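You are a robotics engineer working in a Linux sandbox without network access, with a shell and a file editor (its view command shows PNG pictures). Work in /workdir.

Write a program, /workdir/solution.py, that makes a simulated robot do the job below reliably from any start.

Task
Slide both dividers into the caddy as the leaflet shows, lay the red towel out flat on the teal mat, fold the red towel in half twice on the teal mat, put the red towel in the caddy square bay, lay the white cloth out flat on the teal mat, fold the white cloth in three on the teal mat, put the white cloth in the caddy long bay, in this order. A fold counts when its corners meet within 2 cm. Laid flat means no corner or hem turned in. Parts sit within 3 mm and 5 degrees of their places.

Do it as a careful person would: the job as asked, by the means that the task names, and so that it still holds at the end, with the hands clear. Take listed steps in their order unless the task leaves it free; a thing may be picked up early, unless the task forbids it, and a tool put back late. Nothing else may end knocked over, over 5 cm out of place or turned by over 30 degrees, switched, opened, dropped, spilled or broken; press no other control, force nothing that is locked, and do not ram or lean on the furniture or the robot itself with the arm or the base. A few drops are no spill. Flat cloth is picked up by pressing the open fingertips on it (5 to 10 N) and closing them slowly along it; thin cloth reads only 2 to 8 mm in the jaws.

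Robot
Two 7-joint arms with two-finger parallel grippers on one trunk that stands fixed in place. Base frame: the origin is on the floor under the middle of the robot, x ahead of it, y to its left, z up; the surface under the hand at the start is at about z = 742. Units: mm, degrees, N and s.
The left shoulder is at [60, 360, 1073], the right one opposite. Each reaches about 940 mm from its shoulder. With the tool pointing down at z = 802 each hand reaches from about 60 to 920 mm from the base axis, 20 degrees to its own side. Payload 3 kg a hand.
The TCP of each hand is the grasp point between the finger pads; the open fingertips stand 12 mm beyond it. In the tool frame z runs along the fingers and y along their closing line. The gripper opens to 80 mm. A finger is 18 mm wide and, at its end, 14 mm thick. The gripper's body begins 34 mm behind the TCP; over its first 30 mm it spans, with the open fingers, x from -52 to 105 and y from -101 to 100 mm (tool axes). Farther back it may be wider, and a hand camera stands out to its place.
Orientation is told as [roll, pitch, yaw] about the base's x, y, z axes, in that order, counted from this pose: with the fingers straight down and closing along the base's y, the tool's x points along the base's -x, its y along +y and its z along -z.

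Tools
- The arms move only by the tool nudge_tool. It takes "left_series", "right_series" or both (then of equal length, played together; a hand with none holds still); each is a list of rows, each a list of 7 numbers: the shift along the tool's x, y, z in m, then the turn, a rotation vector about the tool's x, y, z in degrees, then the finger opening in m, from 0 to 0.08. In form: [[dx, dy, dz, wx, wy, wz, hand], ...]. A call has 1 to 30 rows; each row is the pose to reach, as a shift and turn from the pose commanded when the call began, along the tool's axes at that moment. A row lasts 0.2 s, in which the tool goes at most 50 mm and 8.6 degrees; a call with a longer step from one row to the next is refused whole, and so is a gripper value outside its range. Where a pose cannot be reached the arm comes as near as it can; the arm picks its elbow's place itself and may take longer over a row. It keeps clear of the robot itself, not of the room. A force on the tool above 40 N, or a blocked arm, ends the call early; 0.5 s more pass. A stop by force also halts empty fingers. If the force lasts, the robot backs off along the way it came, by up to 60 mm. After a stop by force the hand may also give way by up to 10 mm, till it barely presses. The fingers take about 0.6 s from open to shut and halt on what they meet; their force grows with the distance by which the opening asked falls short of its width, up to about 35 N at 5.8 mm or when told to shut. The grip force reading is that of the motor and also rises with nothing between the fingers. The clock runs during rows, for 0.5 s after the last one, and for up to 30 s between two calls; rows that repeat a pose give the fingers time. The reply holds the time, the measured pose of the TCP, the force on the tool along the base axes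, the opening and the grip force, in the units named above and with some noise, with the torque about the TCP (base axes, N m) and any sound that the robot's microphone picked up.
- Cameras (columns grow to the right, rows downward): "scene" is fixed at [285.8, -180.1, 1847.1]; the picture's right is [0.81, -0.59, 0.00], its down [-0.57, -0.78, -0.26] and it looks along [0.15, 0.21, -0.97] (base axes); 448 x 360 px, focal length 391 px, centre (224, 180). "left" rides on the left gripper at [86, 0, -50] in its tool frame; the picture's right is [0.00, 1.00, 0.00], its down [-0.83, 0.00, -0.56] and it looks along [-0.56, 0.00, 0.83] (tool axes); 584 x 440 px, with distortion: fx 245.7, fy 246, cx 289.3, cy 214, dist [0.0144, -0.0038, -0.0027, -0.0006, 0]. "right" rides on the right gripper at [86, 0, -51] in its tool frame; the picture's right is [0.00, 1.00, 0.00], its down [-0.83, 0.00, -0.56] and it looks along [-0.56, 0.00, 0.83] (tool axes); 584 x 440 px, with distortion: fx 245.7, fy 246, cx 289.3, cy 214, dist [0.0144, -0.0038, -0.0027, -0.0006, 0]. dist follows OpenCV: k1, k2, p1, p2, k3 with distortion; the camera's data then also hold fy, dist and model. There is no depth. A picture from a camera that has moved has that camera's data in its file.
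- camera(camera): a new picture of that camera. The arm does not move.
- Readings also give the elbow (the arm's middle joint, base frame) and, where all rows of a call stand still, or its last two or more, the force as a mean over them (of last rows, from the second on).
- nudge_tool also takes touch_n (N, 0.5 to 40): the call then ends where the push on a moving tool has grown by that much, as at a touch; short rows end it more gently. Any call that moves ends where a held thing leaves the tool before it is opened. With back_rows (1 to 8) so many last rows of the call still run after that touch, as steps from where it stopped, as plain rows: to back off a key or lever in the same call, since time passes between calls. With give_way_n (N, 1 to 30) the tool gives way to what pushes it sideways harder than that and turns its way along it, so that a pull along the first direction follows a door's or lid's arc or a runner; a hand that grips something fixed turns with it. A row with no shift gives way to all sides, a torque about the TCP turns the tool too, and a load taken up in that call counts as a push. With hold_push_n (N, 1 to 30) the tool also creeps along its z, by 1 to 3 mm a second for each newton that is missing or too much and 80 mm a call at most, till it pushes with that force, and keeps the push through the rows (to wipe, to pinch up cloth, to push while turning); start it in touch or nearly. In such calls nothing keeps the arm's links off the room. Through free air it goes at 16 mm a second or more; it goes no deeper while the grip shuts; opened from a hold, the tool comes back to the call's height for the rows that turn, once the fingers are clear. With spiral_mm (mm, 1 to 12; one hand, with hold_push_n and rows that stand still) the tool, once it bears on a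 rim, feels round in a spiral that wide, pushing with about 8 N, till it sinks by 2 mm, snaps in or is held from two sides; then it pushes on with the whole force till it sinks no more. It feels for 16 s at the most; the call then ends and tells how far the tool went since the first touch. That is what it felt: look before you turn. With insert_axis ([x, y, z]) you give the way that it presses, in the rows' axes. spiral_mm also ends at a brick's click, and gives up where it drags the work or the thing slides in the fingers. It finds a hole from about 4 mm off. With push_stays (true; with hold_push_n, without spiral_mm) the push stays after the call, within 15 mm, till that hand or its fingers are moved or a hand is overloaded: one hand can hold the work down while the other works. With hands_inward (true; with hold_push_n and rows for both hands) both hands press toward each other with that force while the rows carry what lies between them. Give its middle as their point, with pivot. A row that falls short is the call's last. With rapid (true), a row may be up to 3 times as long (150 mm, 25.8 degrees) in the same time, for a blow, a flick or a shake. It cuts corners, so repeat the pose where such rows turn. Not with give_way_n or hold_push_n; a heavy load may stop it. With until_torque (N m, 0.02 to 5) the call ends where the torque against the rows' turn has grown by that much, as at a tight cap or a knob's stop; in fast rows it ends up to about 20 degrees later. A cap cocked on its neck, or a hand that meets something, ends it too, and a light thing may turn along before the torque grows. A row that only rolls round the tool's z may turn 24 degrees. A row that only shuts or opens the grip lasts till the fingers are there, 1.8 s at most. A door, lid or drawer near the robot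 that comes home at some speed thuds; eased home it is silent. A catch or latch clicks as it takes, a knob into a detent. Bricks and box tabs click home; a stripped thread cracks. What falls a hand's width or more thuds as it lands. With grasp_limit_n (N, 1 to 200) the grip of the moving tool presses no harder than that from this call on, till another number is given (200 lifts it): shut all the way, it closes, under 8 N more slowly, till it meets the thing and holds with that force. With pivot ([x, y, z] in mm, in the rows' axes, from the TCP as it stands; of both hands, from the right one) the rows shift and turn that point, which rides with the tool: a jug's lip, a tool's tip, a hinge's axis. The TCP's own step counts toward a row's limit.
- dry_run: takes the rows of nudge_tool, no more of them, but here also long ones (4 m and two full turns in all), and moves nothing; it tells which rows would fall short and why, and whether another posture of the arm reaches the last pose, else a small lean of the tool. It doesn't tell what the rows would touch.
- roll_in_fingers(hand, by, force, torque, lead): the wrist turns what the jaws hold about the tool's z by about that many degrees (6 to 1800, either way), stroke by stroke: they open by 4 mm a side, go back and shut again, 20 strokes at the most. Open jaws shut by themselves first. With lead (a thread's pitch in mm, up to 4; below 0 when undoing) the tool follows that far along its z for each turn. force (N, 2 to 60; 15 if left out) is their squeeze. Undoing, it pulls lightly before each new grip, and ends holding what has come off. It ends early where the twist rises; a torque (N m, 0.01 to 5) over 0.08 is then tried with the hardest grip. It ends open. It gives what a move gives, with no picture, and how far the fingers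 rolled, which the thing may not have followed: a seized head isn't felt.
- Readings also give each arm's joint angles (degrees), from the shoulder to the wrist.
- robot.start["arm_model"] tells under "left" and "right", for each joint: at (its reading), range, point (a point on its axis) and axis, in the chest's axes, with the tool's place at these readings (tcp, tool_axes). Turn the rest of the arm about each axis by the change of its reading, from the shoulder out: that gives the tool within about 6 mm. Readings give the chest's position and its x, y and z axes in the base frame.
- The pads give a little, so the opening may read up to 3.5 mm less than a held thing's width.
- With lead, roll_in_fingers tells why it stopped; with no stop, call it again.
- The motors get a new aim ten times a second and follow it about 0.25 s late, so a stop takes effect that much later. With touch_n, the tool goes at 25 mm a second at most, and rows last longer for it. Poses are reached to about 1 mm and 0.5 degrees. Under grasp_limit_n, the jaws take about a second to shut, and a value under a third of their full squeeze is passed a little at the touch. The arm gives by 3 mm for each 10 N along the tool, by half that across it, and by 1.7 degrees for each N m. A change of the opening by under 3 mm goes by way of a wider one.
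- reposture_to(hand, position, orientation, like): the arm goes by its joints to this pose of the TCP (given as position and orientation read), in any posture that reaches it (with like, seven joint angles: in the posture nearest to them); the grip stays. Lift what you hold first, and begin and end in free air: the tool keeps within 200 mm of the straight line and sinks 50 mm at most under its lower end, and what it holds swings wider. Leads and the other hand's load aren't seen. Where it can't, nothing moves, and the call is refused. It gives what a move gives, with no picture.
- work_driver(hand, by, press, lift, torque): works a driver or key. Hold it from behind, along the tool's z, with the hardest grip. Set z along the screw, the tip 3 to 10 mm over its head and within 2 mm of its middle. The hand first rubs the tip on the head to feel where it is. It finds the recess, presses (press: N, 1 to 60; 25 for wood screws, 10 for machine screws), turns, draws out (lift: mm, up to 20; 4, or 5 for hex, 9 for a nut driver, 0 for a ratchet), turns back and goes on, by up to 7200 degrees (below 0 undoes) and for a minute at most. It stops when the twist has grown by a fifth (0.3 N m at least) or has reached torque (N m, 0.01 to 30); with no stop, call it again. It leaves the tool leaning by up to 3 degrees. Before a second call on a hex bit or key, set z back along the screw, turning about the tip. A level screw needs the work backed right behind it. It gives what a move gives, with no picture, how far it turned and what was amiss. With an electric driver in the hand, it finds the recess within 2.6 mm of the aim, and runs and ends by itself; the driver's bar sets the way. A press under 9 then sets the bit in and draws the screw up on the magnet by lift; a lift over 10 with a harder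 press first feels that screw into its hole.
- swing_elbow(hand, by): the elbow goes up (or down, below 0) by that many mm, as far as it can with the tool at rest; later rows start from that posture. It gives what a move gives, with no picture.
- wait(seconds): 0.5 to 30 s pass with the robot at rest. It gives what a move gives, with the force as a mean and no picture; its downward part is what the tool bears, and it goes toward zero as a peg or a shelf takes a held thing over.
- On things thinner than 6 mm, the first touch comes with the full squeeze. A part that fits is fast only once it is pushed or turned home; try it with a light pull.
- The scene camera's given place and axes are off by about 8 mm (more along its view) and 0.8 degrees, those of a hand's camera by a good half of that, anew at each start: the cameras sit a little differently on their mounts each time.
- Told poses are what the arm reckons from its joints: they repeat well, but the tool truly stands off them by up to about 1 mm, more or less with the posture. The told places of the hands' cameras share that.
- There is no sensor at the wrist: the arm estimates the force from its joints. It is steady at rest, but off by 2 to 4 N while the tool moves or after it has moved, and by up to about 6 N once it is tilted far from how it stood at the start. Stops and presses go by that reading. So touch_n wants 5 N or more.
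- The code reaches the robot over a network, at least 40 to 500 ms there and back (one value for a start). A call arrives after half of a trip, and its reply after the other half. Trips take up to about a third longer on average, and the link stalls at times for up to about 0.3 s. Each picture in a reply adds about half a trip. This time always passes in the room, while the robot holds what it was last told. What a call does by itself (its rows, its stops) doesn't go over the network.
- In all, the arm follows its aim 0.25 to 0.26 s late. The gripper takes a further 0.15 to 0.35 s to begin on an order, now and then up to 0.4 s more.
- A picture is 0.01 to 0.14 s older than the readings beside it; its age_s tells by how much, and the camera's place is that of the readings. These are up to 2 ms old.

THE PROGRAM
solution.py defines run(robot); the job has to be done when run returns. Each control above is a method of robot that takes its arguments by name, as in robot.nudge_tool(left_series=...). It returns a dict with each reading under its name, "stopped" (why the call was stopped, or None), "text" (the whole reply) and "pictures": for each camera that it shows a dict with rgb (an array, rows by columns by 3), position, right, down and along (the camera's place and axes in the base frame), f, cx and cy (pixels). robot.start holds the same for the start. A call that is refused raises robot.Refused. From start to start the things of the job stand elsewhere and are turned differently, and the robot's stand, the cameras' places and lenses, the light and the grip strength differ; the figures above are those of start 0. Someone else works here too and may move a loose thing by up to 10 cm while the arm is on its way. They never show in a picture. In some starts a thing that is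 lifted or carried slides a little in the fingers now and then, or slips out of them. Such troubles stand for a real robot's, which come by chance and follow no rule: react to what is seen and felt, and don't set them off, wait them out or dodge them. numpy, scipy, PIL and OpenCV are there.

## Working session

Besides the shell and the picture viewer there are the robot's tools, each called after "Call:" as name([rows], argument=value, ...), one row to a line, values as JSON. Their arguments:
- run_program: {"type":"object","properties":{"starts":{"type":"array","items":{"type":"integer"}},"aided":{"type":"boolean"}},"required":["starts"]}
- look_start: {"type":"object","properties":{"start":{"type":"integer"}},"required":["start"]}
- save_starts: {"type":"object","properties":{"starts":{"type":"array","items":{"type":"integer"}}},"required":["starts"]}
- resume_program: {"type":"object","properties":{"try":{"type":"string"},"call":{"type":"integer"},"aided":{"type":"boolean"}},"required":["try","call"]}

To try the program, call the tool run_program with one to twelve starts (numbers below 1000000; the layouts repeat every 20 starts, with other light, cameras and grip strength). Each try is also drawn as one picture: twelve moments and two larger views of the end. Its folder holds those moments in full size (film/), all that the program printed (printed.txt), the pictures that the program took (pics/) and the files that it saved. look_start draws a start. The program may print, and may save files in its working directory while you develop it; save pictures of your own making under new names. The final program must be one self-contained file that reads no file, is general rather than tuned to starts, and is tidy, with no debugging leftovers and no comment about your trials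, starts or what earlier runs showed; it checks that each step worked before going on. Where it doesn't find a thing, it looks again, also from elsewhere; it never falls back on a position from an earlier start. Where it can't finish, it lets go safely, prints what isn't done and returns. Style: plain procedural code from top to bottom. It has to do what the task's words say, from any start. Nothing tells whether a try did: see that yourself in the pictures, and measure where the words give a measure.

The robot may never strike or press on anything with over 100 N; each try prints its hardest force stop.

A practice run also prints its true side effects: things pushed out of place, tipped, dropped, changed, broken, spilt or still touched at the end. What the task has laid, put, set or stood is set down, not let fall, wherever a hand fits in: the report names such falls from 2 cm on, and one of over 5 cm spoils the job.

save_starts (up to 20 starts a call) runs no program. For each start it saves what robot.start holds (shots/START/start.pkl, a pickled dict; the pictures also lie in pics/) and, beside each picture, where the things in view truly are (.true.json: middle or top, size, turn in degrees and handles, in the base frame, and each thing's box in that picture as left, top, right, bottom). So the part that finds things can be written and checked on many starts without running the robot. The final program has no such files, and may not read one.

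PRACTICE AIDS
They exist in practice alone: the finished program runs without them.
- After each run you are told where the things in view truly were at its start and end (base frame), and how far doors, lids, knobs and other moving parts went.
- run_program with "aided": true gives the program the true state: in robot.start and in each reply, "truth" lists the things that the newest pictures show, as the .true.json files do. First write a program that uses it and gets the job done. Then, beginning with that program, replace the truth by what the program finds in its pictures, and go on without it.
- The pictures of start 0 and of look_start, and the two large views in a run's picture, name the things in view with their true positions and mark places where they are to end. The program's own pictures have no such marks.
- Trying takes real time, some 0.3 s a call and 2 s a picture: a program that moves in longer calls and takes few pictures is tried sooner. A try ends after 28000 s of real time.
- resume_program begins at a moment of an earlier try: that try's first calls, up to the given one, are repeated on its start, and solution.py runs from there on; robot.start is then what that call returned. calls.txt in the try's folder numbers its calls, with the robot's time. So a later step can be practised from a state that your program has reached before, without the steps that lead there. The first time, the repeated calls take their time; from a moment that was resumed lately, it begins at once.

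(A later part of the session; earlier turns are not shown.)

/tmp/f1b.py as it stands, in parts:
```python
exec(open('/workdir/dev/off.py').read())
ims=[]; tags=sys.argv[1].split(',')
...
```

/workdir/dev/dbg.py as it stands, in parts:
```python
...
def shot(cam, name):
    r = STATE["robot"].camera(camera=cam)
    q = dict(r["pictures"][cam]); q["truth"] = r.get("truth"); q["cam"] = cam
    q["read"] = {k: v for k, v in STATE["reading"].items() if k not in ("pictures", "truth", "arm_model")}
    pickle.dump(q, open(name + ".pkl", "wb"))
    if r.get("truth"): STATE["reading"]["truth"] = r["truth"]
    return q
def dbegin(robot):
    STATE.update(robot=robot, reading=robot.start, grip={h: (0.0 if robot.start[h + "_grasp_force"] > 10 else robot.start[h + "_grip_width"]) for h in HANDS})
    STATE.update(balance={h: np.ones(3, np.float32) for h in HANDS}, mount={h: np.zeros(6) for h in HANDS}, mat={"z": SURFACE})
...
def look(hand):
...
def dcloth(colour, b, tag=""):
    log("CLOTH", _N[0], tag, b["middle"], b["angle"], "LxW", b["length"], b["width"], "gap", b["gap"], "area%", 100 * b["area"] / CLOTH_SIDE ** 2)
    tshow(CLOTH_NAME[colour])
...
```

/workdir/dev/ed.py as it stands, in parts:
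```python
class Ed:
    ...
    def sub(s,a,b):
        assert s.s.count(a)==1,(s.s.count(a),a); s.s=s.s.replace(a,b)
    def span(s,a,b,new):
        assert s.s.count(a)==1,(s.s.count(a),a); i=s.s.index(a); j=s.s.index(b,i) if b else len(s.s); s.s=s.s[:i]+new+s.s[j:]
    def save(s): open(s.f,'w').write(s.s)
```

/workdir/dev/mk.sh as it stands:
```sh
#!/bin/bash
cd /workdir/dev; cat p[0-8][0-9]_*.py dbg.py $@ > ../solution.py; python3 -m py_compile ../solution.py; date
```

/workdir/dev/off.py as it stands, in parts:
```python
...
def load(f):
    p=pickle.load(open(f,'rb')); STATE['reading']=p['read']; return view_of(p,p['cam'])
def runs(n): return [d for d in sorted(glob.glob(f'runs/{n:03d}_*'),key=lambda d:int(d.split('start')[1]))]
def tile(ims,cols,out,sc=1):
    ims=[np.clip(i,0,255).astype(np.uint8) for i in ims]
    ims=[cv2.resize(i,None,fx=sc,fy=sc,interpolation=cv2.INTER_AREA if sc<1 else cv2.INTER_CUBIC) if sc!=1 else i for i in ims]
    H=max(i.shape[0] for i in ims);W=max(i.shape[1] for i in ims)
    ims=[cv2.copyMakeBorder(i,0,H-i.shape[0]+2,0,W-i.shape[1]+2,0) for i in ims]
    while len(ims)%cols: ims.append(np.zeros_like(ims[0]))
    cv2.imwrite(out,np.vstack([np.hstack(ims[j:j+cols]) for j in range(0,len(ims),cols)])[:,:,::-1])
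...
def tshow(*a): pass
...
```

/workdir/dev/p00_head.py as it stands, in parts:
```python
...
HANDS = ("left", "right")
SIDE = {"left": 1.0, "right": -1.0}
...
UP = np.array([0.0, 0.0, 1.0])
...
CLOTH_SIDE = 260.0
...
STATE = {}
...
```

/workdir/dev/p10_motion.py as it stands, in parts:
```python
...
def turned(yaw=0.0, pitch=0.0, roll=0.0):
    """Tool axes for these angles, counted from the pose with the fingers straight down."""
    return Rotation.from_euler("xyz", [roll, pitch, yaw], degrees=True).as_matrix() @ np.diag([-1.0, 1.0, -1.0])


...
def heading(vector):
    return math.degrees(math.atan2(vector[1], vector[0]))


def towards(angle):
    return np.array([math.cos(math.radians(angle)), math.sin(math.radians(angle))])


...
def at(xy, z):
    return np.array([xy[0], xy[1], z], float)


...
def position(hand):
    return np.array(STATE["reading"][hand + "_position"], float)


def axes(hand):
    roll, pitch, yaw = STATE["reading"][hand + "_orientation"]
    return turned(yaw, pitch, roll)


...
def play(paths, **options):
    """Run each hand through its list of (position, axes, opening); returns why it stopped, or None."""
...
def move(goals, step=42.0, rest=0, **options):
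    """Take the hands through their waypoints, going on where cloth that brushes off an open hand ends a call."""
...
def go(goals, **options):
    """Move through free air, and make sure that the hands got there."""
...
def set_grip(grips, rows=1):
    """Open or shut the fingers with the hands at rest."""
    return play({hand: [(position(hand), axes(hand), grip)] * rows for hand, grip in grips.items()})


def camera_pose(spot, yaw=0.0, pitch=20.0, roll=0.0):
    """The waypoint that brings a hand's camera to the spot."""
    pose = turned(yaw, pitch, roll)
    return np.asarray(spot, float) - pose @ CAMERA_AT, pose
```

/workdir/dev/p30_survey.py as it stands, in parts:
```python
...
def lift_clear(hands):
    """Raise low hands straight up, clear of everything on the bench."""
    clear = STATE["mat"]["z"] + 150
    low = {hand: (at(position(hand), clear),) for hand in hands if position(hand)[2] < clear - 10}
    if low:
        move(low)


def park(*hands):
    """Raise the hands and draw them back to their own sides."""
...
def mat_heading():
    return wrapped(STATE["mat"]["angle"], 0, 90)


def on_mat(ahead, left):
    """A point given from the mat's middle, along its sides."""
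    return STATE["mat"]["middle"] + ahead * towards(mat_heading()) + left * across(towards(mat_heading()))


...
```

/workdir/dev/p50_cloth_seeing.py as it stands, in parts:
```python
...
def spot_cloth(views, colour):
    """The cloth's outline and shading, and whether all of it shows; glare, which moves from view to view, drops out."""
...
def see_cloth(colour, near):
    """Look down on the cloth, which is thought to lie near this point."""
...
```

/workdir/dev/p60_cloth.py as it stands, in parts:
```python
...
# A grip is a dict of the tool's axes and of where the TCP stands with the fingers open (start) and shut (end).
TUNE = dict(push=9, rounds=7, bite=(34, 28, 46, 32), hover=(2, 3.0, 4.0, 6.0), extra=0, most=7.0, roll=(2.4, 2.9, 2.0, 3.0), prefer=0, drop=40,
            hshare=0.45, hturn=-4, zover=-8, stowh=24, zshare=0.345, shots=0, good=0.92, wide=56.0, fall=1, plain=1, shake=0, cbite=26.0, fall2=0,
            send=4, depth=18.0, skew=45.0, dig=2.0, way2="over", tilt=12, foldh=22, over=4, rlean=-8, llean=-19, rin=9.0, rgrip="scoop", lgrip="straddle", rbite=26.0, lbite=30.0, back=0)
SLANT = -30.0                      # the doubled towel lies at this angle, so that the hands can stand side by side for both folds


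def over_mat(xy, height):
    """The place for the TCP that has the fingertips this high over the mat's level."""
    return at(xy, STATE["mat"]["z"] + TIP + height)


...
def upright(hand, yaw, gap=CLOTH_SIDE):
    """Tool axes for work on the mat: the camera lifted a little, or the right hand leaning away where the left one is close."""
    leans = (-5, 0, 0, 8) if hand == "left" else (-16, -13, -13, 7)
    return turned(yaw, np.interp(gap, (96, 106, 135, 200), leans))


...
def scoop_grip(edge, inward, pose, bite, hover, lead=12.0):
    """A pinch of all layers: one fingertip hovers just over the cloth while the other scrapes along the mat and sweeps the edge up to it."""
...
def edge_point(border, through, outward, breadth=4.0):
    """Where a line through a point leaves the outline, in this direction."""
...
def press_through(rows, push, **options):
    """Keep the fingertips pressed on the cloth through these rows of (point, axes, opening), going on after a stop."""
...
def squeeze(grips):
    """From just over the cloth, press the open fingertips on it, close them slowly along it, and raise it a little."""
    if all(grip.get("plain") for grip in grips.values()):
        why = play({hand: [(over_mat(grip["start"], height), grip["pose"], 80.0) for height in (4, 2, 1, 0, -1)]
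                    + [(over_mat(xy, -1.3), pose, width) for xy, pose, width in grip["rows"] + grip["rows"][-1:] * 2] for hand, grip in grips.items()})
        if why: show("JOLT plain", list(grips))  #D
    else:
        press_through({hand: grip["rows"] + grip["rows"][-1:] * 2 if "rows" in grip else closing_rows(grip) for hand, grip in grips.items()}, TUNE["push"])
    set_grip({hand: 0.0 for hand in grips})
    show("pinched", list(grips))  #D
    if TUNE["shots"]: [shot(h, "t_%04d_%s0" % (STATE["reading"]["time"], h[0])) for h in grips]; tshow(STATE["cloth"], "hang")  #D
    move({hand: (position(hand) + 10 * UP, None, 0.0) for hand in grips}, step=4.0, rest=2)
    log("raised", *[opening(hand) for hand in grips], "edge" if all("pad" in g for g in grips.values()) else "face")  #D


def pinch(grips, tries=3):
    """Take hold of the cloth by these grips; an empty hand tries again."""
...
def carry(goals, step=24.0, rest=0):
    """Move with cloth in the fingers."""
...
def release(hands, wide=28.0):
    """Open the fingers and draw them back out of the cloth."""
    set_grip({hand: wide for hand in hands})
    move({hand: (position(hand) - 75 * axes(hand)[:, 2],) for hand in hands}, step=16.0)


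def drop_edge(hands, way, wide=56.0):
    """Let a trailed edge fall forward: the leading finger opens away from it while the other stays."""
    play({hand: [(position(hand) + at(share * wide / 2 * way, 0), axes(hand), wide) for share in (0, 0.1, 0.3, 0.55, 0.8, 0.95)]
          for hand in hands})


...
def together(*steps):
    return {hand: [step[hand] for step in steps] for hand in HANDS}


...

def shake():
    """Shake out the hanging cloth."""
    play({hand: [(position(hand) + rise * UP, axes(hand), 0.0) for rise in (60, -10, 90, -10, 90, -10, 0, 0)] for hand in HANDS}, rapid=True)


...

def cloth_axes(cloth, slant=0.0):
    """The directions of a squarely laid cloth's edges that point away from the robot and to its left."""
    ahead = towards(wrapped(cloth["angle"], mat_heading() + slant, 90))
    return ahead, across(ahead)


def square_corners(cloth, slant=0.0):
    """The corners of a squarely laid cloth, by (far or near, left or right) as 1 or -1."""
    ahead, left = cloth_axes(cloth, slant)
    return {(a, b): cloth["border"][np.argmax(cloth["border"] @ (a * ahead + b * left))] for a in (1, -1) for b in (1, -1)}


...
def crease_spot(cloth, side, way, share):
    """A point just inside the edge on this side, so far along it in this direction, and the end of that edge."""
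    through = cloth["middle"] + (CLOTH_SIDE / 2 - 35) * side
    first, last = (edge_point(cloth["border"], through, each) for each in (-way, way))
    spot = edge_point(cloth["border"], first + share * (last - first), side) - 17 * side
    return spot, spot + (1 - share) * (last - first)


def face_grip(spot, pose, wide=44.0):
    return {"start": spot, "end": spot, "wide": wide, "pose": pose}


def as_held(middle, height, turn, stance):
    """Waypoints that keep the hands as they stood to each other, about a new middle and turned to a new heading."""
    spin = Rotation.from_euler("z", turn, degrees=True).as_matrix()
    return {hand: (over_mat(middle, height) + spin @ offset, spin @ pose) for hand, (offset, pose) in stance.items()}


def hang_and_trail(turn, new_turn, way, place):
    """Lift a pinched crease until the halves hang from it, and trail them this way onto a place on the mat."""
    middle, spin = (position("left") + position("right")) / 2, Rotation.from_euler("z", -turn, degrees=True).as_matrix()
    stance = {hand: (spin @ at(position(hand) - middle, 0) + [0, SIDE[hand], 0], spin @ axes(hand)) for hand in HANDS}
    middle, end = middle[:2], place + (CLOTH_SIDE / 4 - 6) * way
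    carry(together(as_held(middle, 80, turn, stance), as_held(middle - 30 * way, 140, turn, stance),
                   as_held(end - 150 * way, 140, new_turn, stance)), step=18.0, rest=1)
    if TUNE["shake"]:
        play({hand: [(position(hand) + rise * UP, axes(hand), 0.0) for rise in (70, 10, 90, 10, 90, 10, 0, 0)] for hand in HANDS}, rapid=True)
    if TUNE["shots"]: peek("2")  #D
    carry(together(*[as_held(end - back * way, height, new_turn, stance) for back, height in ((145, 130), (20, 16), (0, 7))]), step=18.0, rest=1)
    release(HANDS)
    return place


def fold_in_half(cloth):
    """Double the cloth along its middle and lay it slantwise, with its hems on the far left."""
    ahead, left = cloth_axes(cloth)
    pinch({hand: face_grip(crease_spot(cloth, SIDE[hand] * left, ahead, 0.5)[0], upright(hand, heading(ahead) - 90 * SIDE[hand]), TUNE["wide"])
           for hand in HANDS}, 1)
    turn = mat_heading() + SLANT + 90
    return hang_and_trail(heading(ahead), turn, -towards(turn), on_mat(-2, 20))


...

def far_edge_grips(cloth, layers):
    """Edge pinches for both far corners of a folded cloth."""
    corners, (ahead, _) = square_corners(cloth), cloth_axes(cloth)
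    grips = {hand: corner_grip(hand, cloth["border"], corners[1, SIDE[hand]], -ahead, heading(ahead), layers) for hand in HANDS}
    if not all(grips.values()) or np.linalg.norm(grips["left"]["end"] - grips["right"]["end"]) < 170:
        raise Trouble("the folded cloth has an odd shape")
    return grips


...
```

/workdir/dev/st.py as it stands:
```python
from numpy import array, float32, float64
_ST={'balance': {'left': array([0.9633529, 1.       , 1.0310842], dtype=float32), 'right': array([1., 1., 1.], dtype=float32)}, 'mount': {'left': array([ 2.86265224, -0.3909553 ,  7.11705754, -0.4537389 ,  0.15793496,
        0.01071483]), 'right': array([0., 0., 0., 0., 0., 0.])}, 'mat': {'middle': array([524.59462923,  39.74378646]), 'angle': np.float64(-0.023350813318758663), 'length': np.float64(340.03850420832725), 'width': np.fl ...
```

```bash
cd /workdir/dev; cp p60_cloth.py old_p60_o.txt; cat ed.py; cat > /tmp/e1.py <<'EOF'
import sys; sys.path.insert(0,'/workdir/dev')
from ed import Ed
e=Ed('p60_cloth.py')
e.span('TUNE = dict(','def over_mat(','''TUNE = dict(push=9, rounds=7, bite=(34, 28, 46, 32), hover=(2, 3.0, 4.0, 6.0), extra=0, most=7.0, roll=(2.4, 2.9, 2.0, 3.0), prefer=0, drop=40,
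            hshare=0.45, hturn=-4, zover=4, stowh=24, zshare=0.345, shots=0, good=0.92, wide=44.0, fall=1, send=4,
            ebite=54.0, ehover=2.3, eside=0.0, over=0.0, foldh=8.0, stroke=66.0, cbite=28.0, chover=5.5, trail=200.0)


''')
e.span('def hang_and_trail(','def far_edge_grips(','''def hang_and_trail(turn, place):
    """Lift a pinched crease until the halves hang from it, and trail them away from the robot onto a place on the mat."""
    middle, spin = (position("left") + position("right")) / 2, Rotation.from_euler("z", -turn, degrees=True).as_matrix()
    stance = {hand: (spin @ at(position(hand) - middle, 0) + [0, SIDE[hand], 0], spin @ axes(hand)) for hand in HANDS}
    way = towards(mat_heading())
    middle, end = middle[:2], place + (CLOTH_SIDE / 4 - 6) * way
    carry(together(as_held(middle, 80, turn, stance), as_held(middle - 30 * way, 140, turn, stance),
                   as_held(end - TUNE["trail"] * way, 140, mat_heading(), stance)), step=18.0, rest=1)
    steps = ((TUNE["trail"] - 5, 130), (55, 18), (30, 10), (0, 7))
    carry(together(*[as_held(end - back * way, height, mat_heading(), stance) for back, height in steps]), step=18.0, rest=1)
    release(HANDS)
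    return place


def fold_in_half(cloth):
    """Double the cloth along its middle and lay it with the crease on the far side."""
    ahead, left = cloth_axes(cloth)
    pinch({hand: face_grip(crease_spot(cloth, SIDE[hand] * left, ahead, 0.5)[0], upright(hand, heading(ahead) - 90 * SIDE[hand]), TUNE["wide"])
           for hand in HANDS}, 1)
    return hang_and_trail(heading(ahead), on_mat(12, 22))


def peek(tag, hands=("left",)):  #D
    [shot(h, "t_%04d_%s%s" % (STATE["reading"]["time"], h[0], tag)) for h in hands]; tshow(STATE["cloth"], "hang")  #D


def closing_rows(grip):
    shares = [*np.linspace(0, 1, int(grip["wide"] / 4) + 1), 1, 1]
    return [(grip["start"] + share * (grip["end"] - grip["start"]), grip["pose"], (1 - share) * grip["wide"]) for share in shares]


def fold_again(cloth):
    """Take the right end of the doubled cloth, lay it over towards the left end, and stroke its hem out."""
    ahead, left = cloth_axes(cloth)
    near, far = (edge_point(cloth["border"], cloth["middle"] - TUNE["eside"] * ahead, way, 12.0) for way in (-left, left))
    bite, pose = TUNE["ebite"], turned(heading(ahead))
    park("right")
    pinch({"left": scoop_grip(near, left, pose, bite, TUNE["ehover"])}, 1)
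    if TUNE["shots"]: watch(cloth["middle"]); peek("a", ["right"])  #D
    held, end = near + bite * left, far + (TUNE["over"] - bite) * left
    steps = [(over_mat(held + share * (end - held), height), pose)
             for share, height in ((0.08, 30), (0.3, 54), (0.55, 56), (0.8, 36), (0.96, TUNE["foldh"] + 6), (1, TUNE["foldh"]))]
    carry({"left": steps[:3]}, step=16.0, rest=1)
    if TUNE["shots"]: peek("b", ["right"])  #D
    carry({"left": steps[3:]}, step=16.0, rest=1)
    if TUNE["shots"]: peek("c", ["right"])  #D
    drop_edge(["left"], left, 60.0)
    if TUNE["shots"]: peek("d", ["right"])  #D
    move({"left": (position("left") + at(TUNE["stroke"] * left, 0),)}, step=8.0)
    if TUNE["shots"]: peek("e", ["right"])  #D
    lift_clear(["left"])
    if TUNE["shots"]: peek("f", ["right"])  #D
    return cloth["middle"] + CLOTH_SIDE / 4 * left


def watch(middle):  #D
    go({"right": (*camera_pose(at(middle + [-150, -200], 900), 60, -12.0), 80.0)})  #D


def crease_grip(cloth):
    """A pinch of the twice folded cloth at the middle of its last crease, and how long it will hang from that."""
    ahead, left = cloth_axes(cloth)
    grip = scoop_grip(edge_point(cloth["border"], cloth["middle"], -left, 12.0), left, turned(heading(ahead)), TUNE["cbite"], TUNE["chover"])
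    return grip, CLOTH_SIDE / 2 - grip["bite"]


def straighten(cloth):
    """Lift the folded cloth by its last crease, so that the layers hang straight, and trail it onto the mat."""
    _, left = cloth_axes(cloth)
    grip, hanging = crease_grip(cloth)
    pinch({"left": grip}, 1)
    end = on_mat(0, -10)
    carry({"left": [(over_mat(grip["end"] + 0.25 * hanging * left, 0.6 * hanging), turned(mat_heading())),
                    (over_mat(grip["end"] + 0.7 * hanging * left, hanging + 45),)]}, step=16.0, rest=1)
    if TUNE["shots"]: peek("g", ["right"])  #D
    shake(["left"])
    if TUNE["shots"]: peek("h", ["right"])  #D
    carry({"left": [(over_mat(end + back * left, height),) for back, height in ((175, hanging + 25), (170, hanging + 10), (45, 22), (0, 12))]}, step=16.0, rest=1)
    drop_edge(["left"], -left, 36.0)
    lift_clear(["left"])
    if TUNE["shots"]: peek("i", ["right"])  #D
    return end + 35 * left


''')
e.sub('''def shake():
    """Shake out the hanging cloth."""
    play({hand: [(position(hand) + rise * UP, axes(hand), 0.0) for rise in (60, -10, 90, -10, 90, -10, 0, 0)] for hand in HANDS}, rapid=True)''','''def shake(hands):
    """Shake out the hanging cloth."""
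    play({hand: [(position(hand) + rise * UP, axes(hand), 0.0) for rise in (60, -10, 90, -10, 90, -10, 0, 0)] for hand in hands}, rapid=True)''')
e.sub('    shake()\n','    shake(HANDS)\n')
e.span('    if all(grip.get("plain")','    set_grip({hand: 0.0 for hand in grips})','''    press_through({hand: grip["rows"] + grip["rows"][-1:] * 2 if "rows" in grip else closing_rows(grip) for hand, grip in grips.items()}, TUNE["push"])
''')
e.sub('''    if TUNE["shots"]: [shot(h, "t_%04d_%s0" % (STATE["reading"]["time"], h[0])) for h in grips]; tshow(STATE["cloth"], "hang")  #D\n''','')
e.sub('def cloth_axes(cloth, slant=0.0):','def cloth_axes(cloth):')
e.sub('mat_heading() + slant, 90','mat_heading(), 90')
e.sub('def square_corners(cloth, slant=0.0):','def square_corners(cloth):')
e.sub('ahead, left = cloth_axes(cloth, slant)','ahead, left = cloth_axes(cloth)')
e.save()
EOF
python3 /tmp/e1.py
cat > e34.py <<'EOF'
def run(robot):
    dbegin(robot); STATE.update(_ST); STATE['mat']['z']=742.0; STATE['cloth']='red towel'
    cloth=spot_cloth([look('left')],'red'); dcloth('red',cloth)
    cloth=see_cloth('red',fold_in_half(cloth)); dcloth('red',cloth,'F1')
    TUNE['shots']=1
    cloth=see_cloth('red',fold_again(cloth)); dcloth('red',cloth,'F2')
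EOF
./mk.sh st.py e34.py; python3 undefined.py; cat /tmp/t.py; cat /tmp/f1b.py; cat off.py
```

```text
class Ed:
    def __init__(s,f): s.f='/workdir/dev/'+f; s.s=open(s.f).read()
    def sub(s,a,b):
        assert s.s.count(a)==1,(s.s.count(a),a); s.s=s.s.replace(a,b)
    def span(s,a,b,new):
        assert s.s.count(a)==1,(s.s.count(a),a); i=s.s.index(a); j=s.s.index(b,i) if b else len(s.s); s.s=s.s[:i]+new+s.s[j:]
    def save(s): open(s.f,'w').write(s.s)
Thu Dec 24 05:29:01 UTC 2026
TUNE missing set() unused set()
exec(open('/workdir/dev/off.py').read())
d=runs(int(sys.argv[1]))[0] if len(sys.argv)<3 else f'runs/{int(sys.argv[1]):03d}_start{sys.argv[2]}'
ims=[]
for f in sorted(glob.glob(d+'/t_*'))+sorted(glob.glob(d+'/v*.pkl'))[-2:]:
    im=np.array(pickle.load(open(f,'rb'))['rgb']).astype(np.float32); im=255*(im/255)**0.7
    im=im[110:410,139:439] if '/t_' in f else cv2.resize(im[20:420,92:492],(300,300),interpolation=cv2.INTER_AREA)
    im=np.clip(im,0,255).astype(np.uint8).copy(); cv2.putText(im,os.path.basename(f)[:-4],(2,12),0,0.45,(255,255,0),1); ims.append(im)
tile(ims,5,'v/a.png')
exec(open('/workdir/dev/off.py').read())
ims=[]; tags=sys.argv[1].split(',')
for spec in sys.argv[2:]:
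    r,s=spec.split('/'); d=f'runs/{int(r):03d}_start{s}'
    for l in [l.split() for l in open(d+'/log.txt')]:
      if l[1:2]==['CLOTH'] and l[3] in tags:
        v=loadv(d,int(l[2])); txt=' '.join(l); mid=np.array(eval(txt[txt.index('[',2):txt.index(']',txt.index('[',2))+1]))
        H=int(os.environ.get('H',160))
        c=plan(v,746,mid,H,H/160); im=c['rgb']; im=np.clip(255*(im/np.percentile(im,99.5))**1.0,0,255).astype(np.uint8).copy()
        for t in v['truth'].values():
            for k,p in enumerate(t.get('own_corners',[])): cv2.circle(im,tuple(int(x) for x in ((np.array(p[:2])-c['origin'])*160/H)[::-1]),3,[(0,255,0),(255,255,0),(0,255,255),(255,255,255)][k])
        im=im[::-1,::-1].copy(); cv2.putText(im,spec+l[3],(2,12),0,0.45,(255,255,0),1); ims.append(im)
tile(ims,4,'v/a.png')
# offline helpers
import glob,pickle,sys,os
os.chdir('/workdir')
for f in sorted(glob.glob('dev/p[0-9][0-9]_*.py')): exec(open(f).read())
STATE.update(balance={h:np.ones(3,np.float32) for h in HANDS}, mount={h:np.zeros(6) for h in HANDS})
np.set_printoptions(precision=2,suppress=True,linewidth=200)
def load(f):
    p=pickle.load(open(f,'rb')); STATE['reading']=p['read']; return view_of(p,p['cam'])
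def runs(n): return [d for d in sorted(glob.glob(f'runs/{n:03d}_*'),key=lambda d:int(d.split('start')[1]))]
def tile(ims,cols,out,sc=1):
    ims=[np.clip(i,0,255).astype(np.uint8) for i in ims]
    ims=[cv2.resize(i,None,fx=sc,fy=sc,interpolation=cv2.INTER_AREA if sc<1 else cv2.INTER_CUBIC) if sc!=1 else i for i in ims]
    H=max(i.shape[0] for i in ims);W=max(i.shape[1] for i in ims)
    ims=[cv2.copyMakeBorder(i,0,H-i.shape[0]+2,0,W-i.shape[1]+2,0) for i in ims]
    while len(ims)%cols: ims.append(np.zeros_like(ims[0]))
    cv2.imwrite(out,np.vstack([np.hstack(ims[j:j+cols]) for j in range(0,len(ims),cols)])[:,:,::-1])
def log(*a): print(*[np.round(x, 1).tolist() if isinstance(x, (np.ndarray, float, np.floating)) else x for x in a])
def show(*a): pass
def tshow(*a): pass
def loadv(d,n):
    p=pickle.load(open(f'{d}/v{n:03d}.pkl','rb')); STATE.update(p['state']); STATE['reading']=p['read']
    v=view_of(p,p['cam']); v['truth']={t['name']:t for t in p['truth'] or []}; v['caller']=p['caller']; return v
def calls(d): return [(int(l.split()[2]),l.split()[3:]) for l in open(d+'/log.txt') if l.split()[1:2]==['look']]
```

```bash
cd /workdir/dev; sed -i 's/watch(cloth\["middle"\]); //; s/, \["right"\])  #D/)  #D/' p60_cloth.py; python3 - <<'EOF'
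import sys; sys.path.insert(0,'/workdir/dev')
from ed import Ed
e=Ed('p60_cloth.py'); e.span('def watch(middle)','def crease_grip(',''); e.save()
EOF
./mk.sh st.py e34.py; python3 undefined.py
```

```text
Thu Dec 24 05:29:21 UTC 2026
TUNE missing set() unused set()
```

Call:
resume_program(try="032_start0", call=83, aided=true)

```text
start 0: the program ran to its end; ended at 297 s after 42 calls; force stops 0; side effects: none; picture: runs/043_start0/film.png
truly, at the start (base frame, mm): long divider middle [510.0, 476.0, 769.0], turned -90.0 degrees; short divider middle [510.0, 417.0, 769.0], turned -90.0 degrees; red towel middle [449.0, 309.0, 756.0], its own corners [[382.0, 377.0, 753.0], [386.0, 242.0, 742.0], [508.0, 230.0, 749.0], [533.0, 359.0, 741.0]], 31% lying open; teal mat top [525.0, 40.0, 742.0], turned -90.0 degrees; caddy square bay top [457.0, -232.0, 744.0], turned -90.0 degrees; white cloth middle [624.0, 300.0, 755.0], its own corners [[575.0, 381.0, 741.0], [577.0, 242.0, 741.0], [705.0, 211.0, 741.0], [681.0, 391.0, 741.0]], 36% lying open; caddy long bay top [510.0, -382.0, 744.0], turned -90.0 degrees; caddy middle [510.0, -295.0, 760.0], turned -90.0 degrees; leaflet middle [883.0, -29.0, 873.0], turned -98.0 degrees
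truly, at the end (base frame, mm): long divider middle [510.0, 476.0, 769.0], turned -90.0 degrees; short divider middle [510.0, 417.0, 769.0], turned -90.0 degrees; red towel middle [542.0, 127.0, 747.0], its own corners [[478.0, 195.0, 744.0], [486.0, 191.0, 756.0], [483.0, 173.0, 754.0], [488.0, 191.0, 743.0]], 28% lying open; teal mat top [525.0, 40.0, 742.0], turned -90.0 degrees; caddy square bay top [457.0, -232.0, 744.0], turned -90.0 degrees; white cloth middle [623.0, 300.0, 754.0], its own corners [[575.0, 381.0, 741.0], [557.0, 243.0, 741.0], [705.0, 210.0, 741.0], [681.0, 391.0, 741.0]], 38% lying open; caddy long bay top [510.0, -382.0, 744.0], turned -90.0 degrees; caddy middle [510.0, -295.0, 760.0], turned -90.0 degrees; leaflet middle [883.0, -29.0, 873.0], turned -98.0 degrees
```

```bash
cd /workdir; cut -c1-230 runs/043*/log.txt; sed -i "s/im=im\[110:410,139:439\] if/im=cv2.resize(im[40:420,99:479],(300,300),interpolation=cv2.INTER_AREA) if/" /tmp/t.py; python3 /tmp/t.py 43; cut -c1-60 runs/043*/calls.txt | tail -50
```

```text
[199|467] look 1 left run <module>
[199|467] CLOTH 1  [503.8, 57.6] -1.9 LxW 266.3 260.8 gap 12.7 area% 94.7
[199|467]  red towel [[373, 194, 743], [376, -65, 743], [631, -66, 750], [633, 186, 744]] open 100.0 top 750.0
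[203|472] swung left [2, 6, 22, 137, -15, 40, -55] 
[206|477] swung right [15, 14, 20, 126, -15, 45, -41] 
[216|503] JOLT l: [506.0, 170.3, 756.7] [0.0, 7.8, -92.2] F[0.8, -1.0, 0.8] w31.2 g2.4 r: [504.1, -56.0, 757.1] [0.0, 6.6, 88.1] F[2.1, 1.3, 2.4] w29.6 g0.4 stopped in row 9 (right hand): the held thing left the tool; the commande
[220|520] JOLT l: [505.6, 169.5, 756.8] [0.0, 7.9, -92.0] F[0.5, -0.2, 1.0] w18.0 g0.7 r: [503.9, -55.2, 757.0] [0.0, 6.8, 88.0] F[0.9, 0.3, 4.4] w18.2 g0.3 stopped in row 10 (left hand): the held thing left the tool; the commande
[224|536] JOLT l: [505.3, 168.7, 757.5] [-0.1, 8.2, -92.1] F[-0.9, 0.0, 1.9] w11.0 g3.1 r: [503.9, -55.4, 757.2] [0.1, 6.8, 88.1] F[1.1, 0.5, 2.7] w10.4 g0.2 stopped in row 9 (left hand): the held thing left the tool; the commande
[234|580] pinched l: [506.5, 170.1, 756.5] [0.1, 7.8, -91.7] F[-3.2, 0.3, 9.1] w8.0 g27.0 r: [503.8, -55.7, 757.0] [-0.2, 6.9, 88.1] F[1.7, 0.3, 4.3] w2.4 g35.0 
[236|590] raised 2.4 2.4 face
[253|649] swung right [-8, -28, -9, 155, -5, 52, -43] 
[258|656] swung left [13, 25, 15, 85, 2, 87, 28] 
[260|660] look 2 left look_down see_cloth
[260|660] CLOTH 2 F1 [543.0, 63.7] -89.3 LxW 266.4 134.0 gap 13.6 area% 48.2
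[260|660]  red towel [[480, 197, 745], [486, -60, 746], [486, -61, 743], [488, 191, 743]] open 53.0 top 755.0
[263|664] swung left [55, 27, -16, 107, 8, 47, 35] 
[276|711] pinched l: [543.8, -15.7, 755.7] [6.2, -0.3, 0.6] F[-1.3, -7.6, 7.6] w3.6 g23.2 
[278|721] raised 3.4 edge
[278|724] hang red towel [[479, 193, 743], [502, -34, 762], [506, -42, 745], [488, 191, 743]] open 43.0 top 775.0
[281|743] hang red towel [[479, 193, 743], [500, 49, 813], [490, 51, 801], [488, 191, 743]] open 33.0 top 825.0
[284|758] hang red towel [[479, 195, 743], [497, 120, 763], [492, 117, 761], [488, 191, 743]] open 28.0 top 776.0
[288|772] hang red towel [[478, 195, 744], [487, 188, 761], [484, 164, 762], [488, 191, 743]] open 28.0 top 770.0
[291|785] hang red towel [[478, 195, 744], [486, 191, 756], [483, 173, 754], [488, 191, 743]] open 28.0 top 762.0
[293|792] hang red towel [[478, 195, 744], [486, 191, 756], [483, 173, 754], [488, 191, 743]] open 28.0 top 762.0
[296|797] look 3 left look_down see_cloth
[296|797] CLOTH 3 F2 [543.6, 126.1] 88.9 LxW 133.6 132.2 gap 7.5 area% 24.5
[296|797]  red towel [[478, 195, 744], [486, 191, 756], [483, 173, 754], [488, 191, 743]] open 28.0 top 762.0
76 182.3 s nudge_tool
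77 184.2 s nudge_tool
78 186.5 s nudge_tool
79 190.3 s nudge_tool
80 192.2 s nudge_tool
81 194.6 s reposture_to
82 198.6 s nudge_tool
83 199.0 s camera
84 199.6 s camera
85 202.9 s reposture_to
86 206.0 s reposture_to
87 208.3 s nudge_tool
88 210.3 s nudge_tool
89 212.6 s nudge_tool
90 216.4 s nudge_tool
91 220.3 s nudge_tool
92 224.2 s nudge_tool
93 233.1 s nudge_tool
94 234.2 s nudge_tool
95 236.3 s nudge_tool
96 240.2 s nudge_tool
97 244.3 s nudge_tool
98 246.4 s nudge_tool
99 248.6 s nudge_tool
100 250.0 s nudge_tool
101 252.9 s reposture_to
102 254.5 s nudge_tool
103 257.5 s reposture_to
104 259.5 s nudge_tool
105 259.9 s camera
106 262.6 s reposture_to
107 264.1 s nudge_tool
108 266.1 s nudge_tool
109 268.3 s nudge_tool
110 274.4 s nudge_tool
111 275.5 s nudge_tool
112 277.6 s nudge_tool
113 278.0 s camera
114 281.0 s nudge_tool
115 281.5 s camera
116 284.1 s nudge_tool
117 284.6 s camera
118 287.5 s nudge_tool
119 287.9 s camera
120 291.0 s nudge_tool
121 291.4 s camera
122 293.4 s nudge_tool
123 293.9 s camera
124 296.3 s nudge_tool
125 296.7 s camera
```

View /workdir/v/a.png

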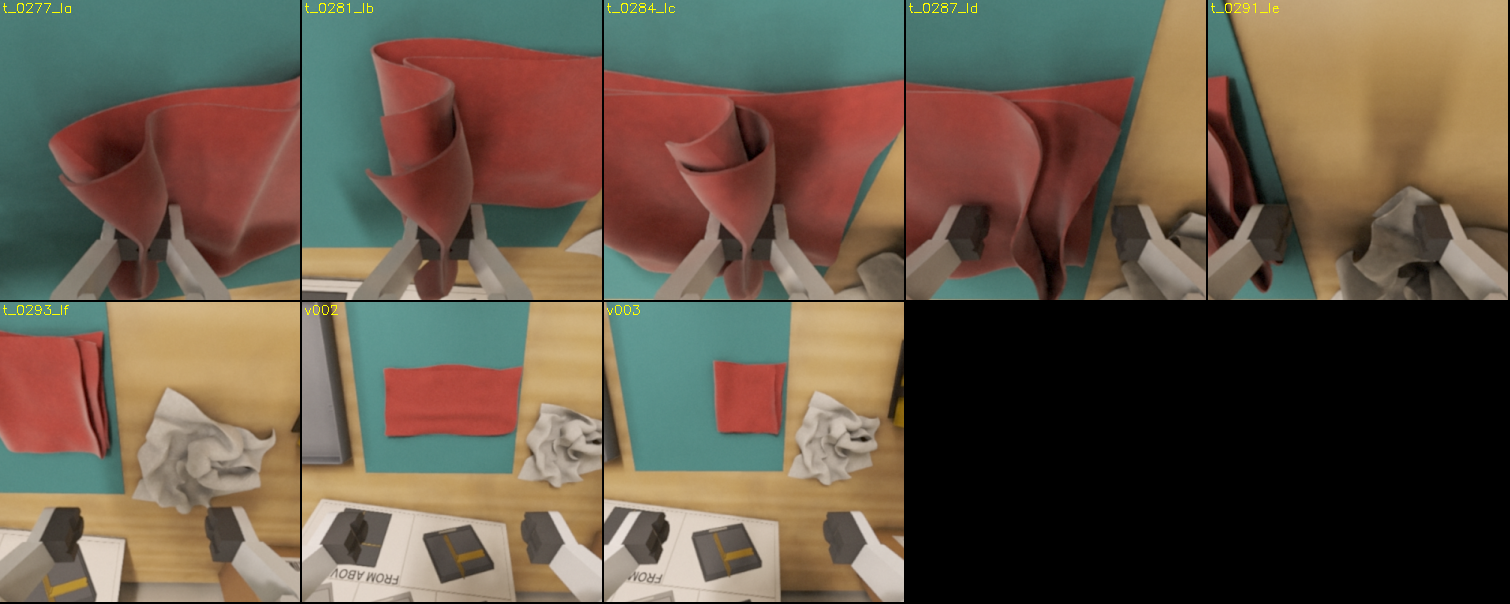

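```bash
cd /workdir; cat > /tmp/z.py <<'EOF'
exec(open('/workdir/dev/off.py').read())
d=runs(int(sys.argv[1]))[0]
ims=[]
for spec in sys.argv[2:]:
    n,x,y,h=spec.split(','); f=sorted(glob.glob(d+'/*'+n+'*.pkl'))[0]; x,y,h=int(x),int(y),int(h)
    im=np.array(pickle.load(open(f,'rb'))['rgb']).astype(np.float32); im=255*(im/255)**0.7
    ims.append(cv2.resize(im[max(y-h,0):y+h,max(x-h,0):x+h],(500,500),interpolation=cv2.INTER_CUBIC))
tile(ims,3,'v/a.png')
EOF
python3 /tmp/z.py 43 lf,140,170,110 v003,285,155,70 ld,300,230,150; python3 - <<'EOF'
import pickle
p=pickle.load(open('/workdir/runs/043_start0/v003.pkl','rb'))
for t in p['truth']:
    if 'towel' in t['name']: print(t)
EOF
```

```text
{'name': 'red towel', 'centre': [542.0, 127.0, 747.0], 'corners': [[603.0, 187.0, 743.0], [478.0, 195.0, 744.0], [476.0, 65.0, 744.0], [607.0, 62.0, 743.0]], 'top_z': 762.0, 'own_corners': [[478.0, 195.0, 744.0], [486.0, 191.0, 756.0], [483.0, 173.0, 754.0], [488.0, 191.0, 743.0]], 'lies_open': 0.28}
```

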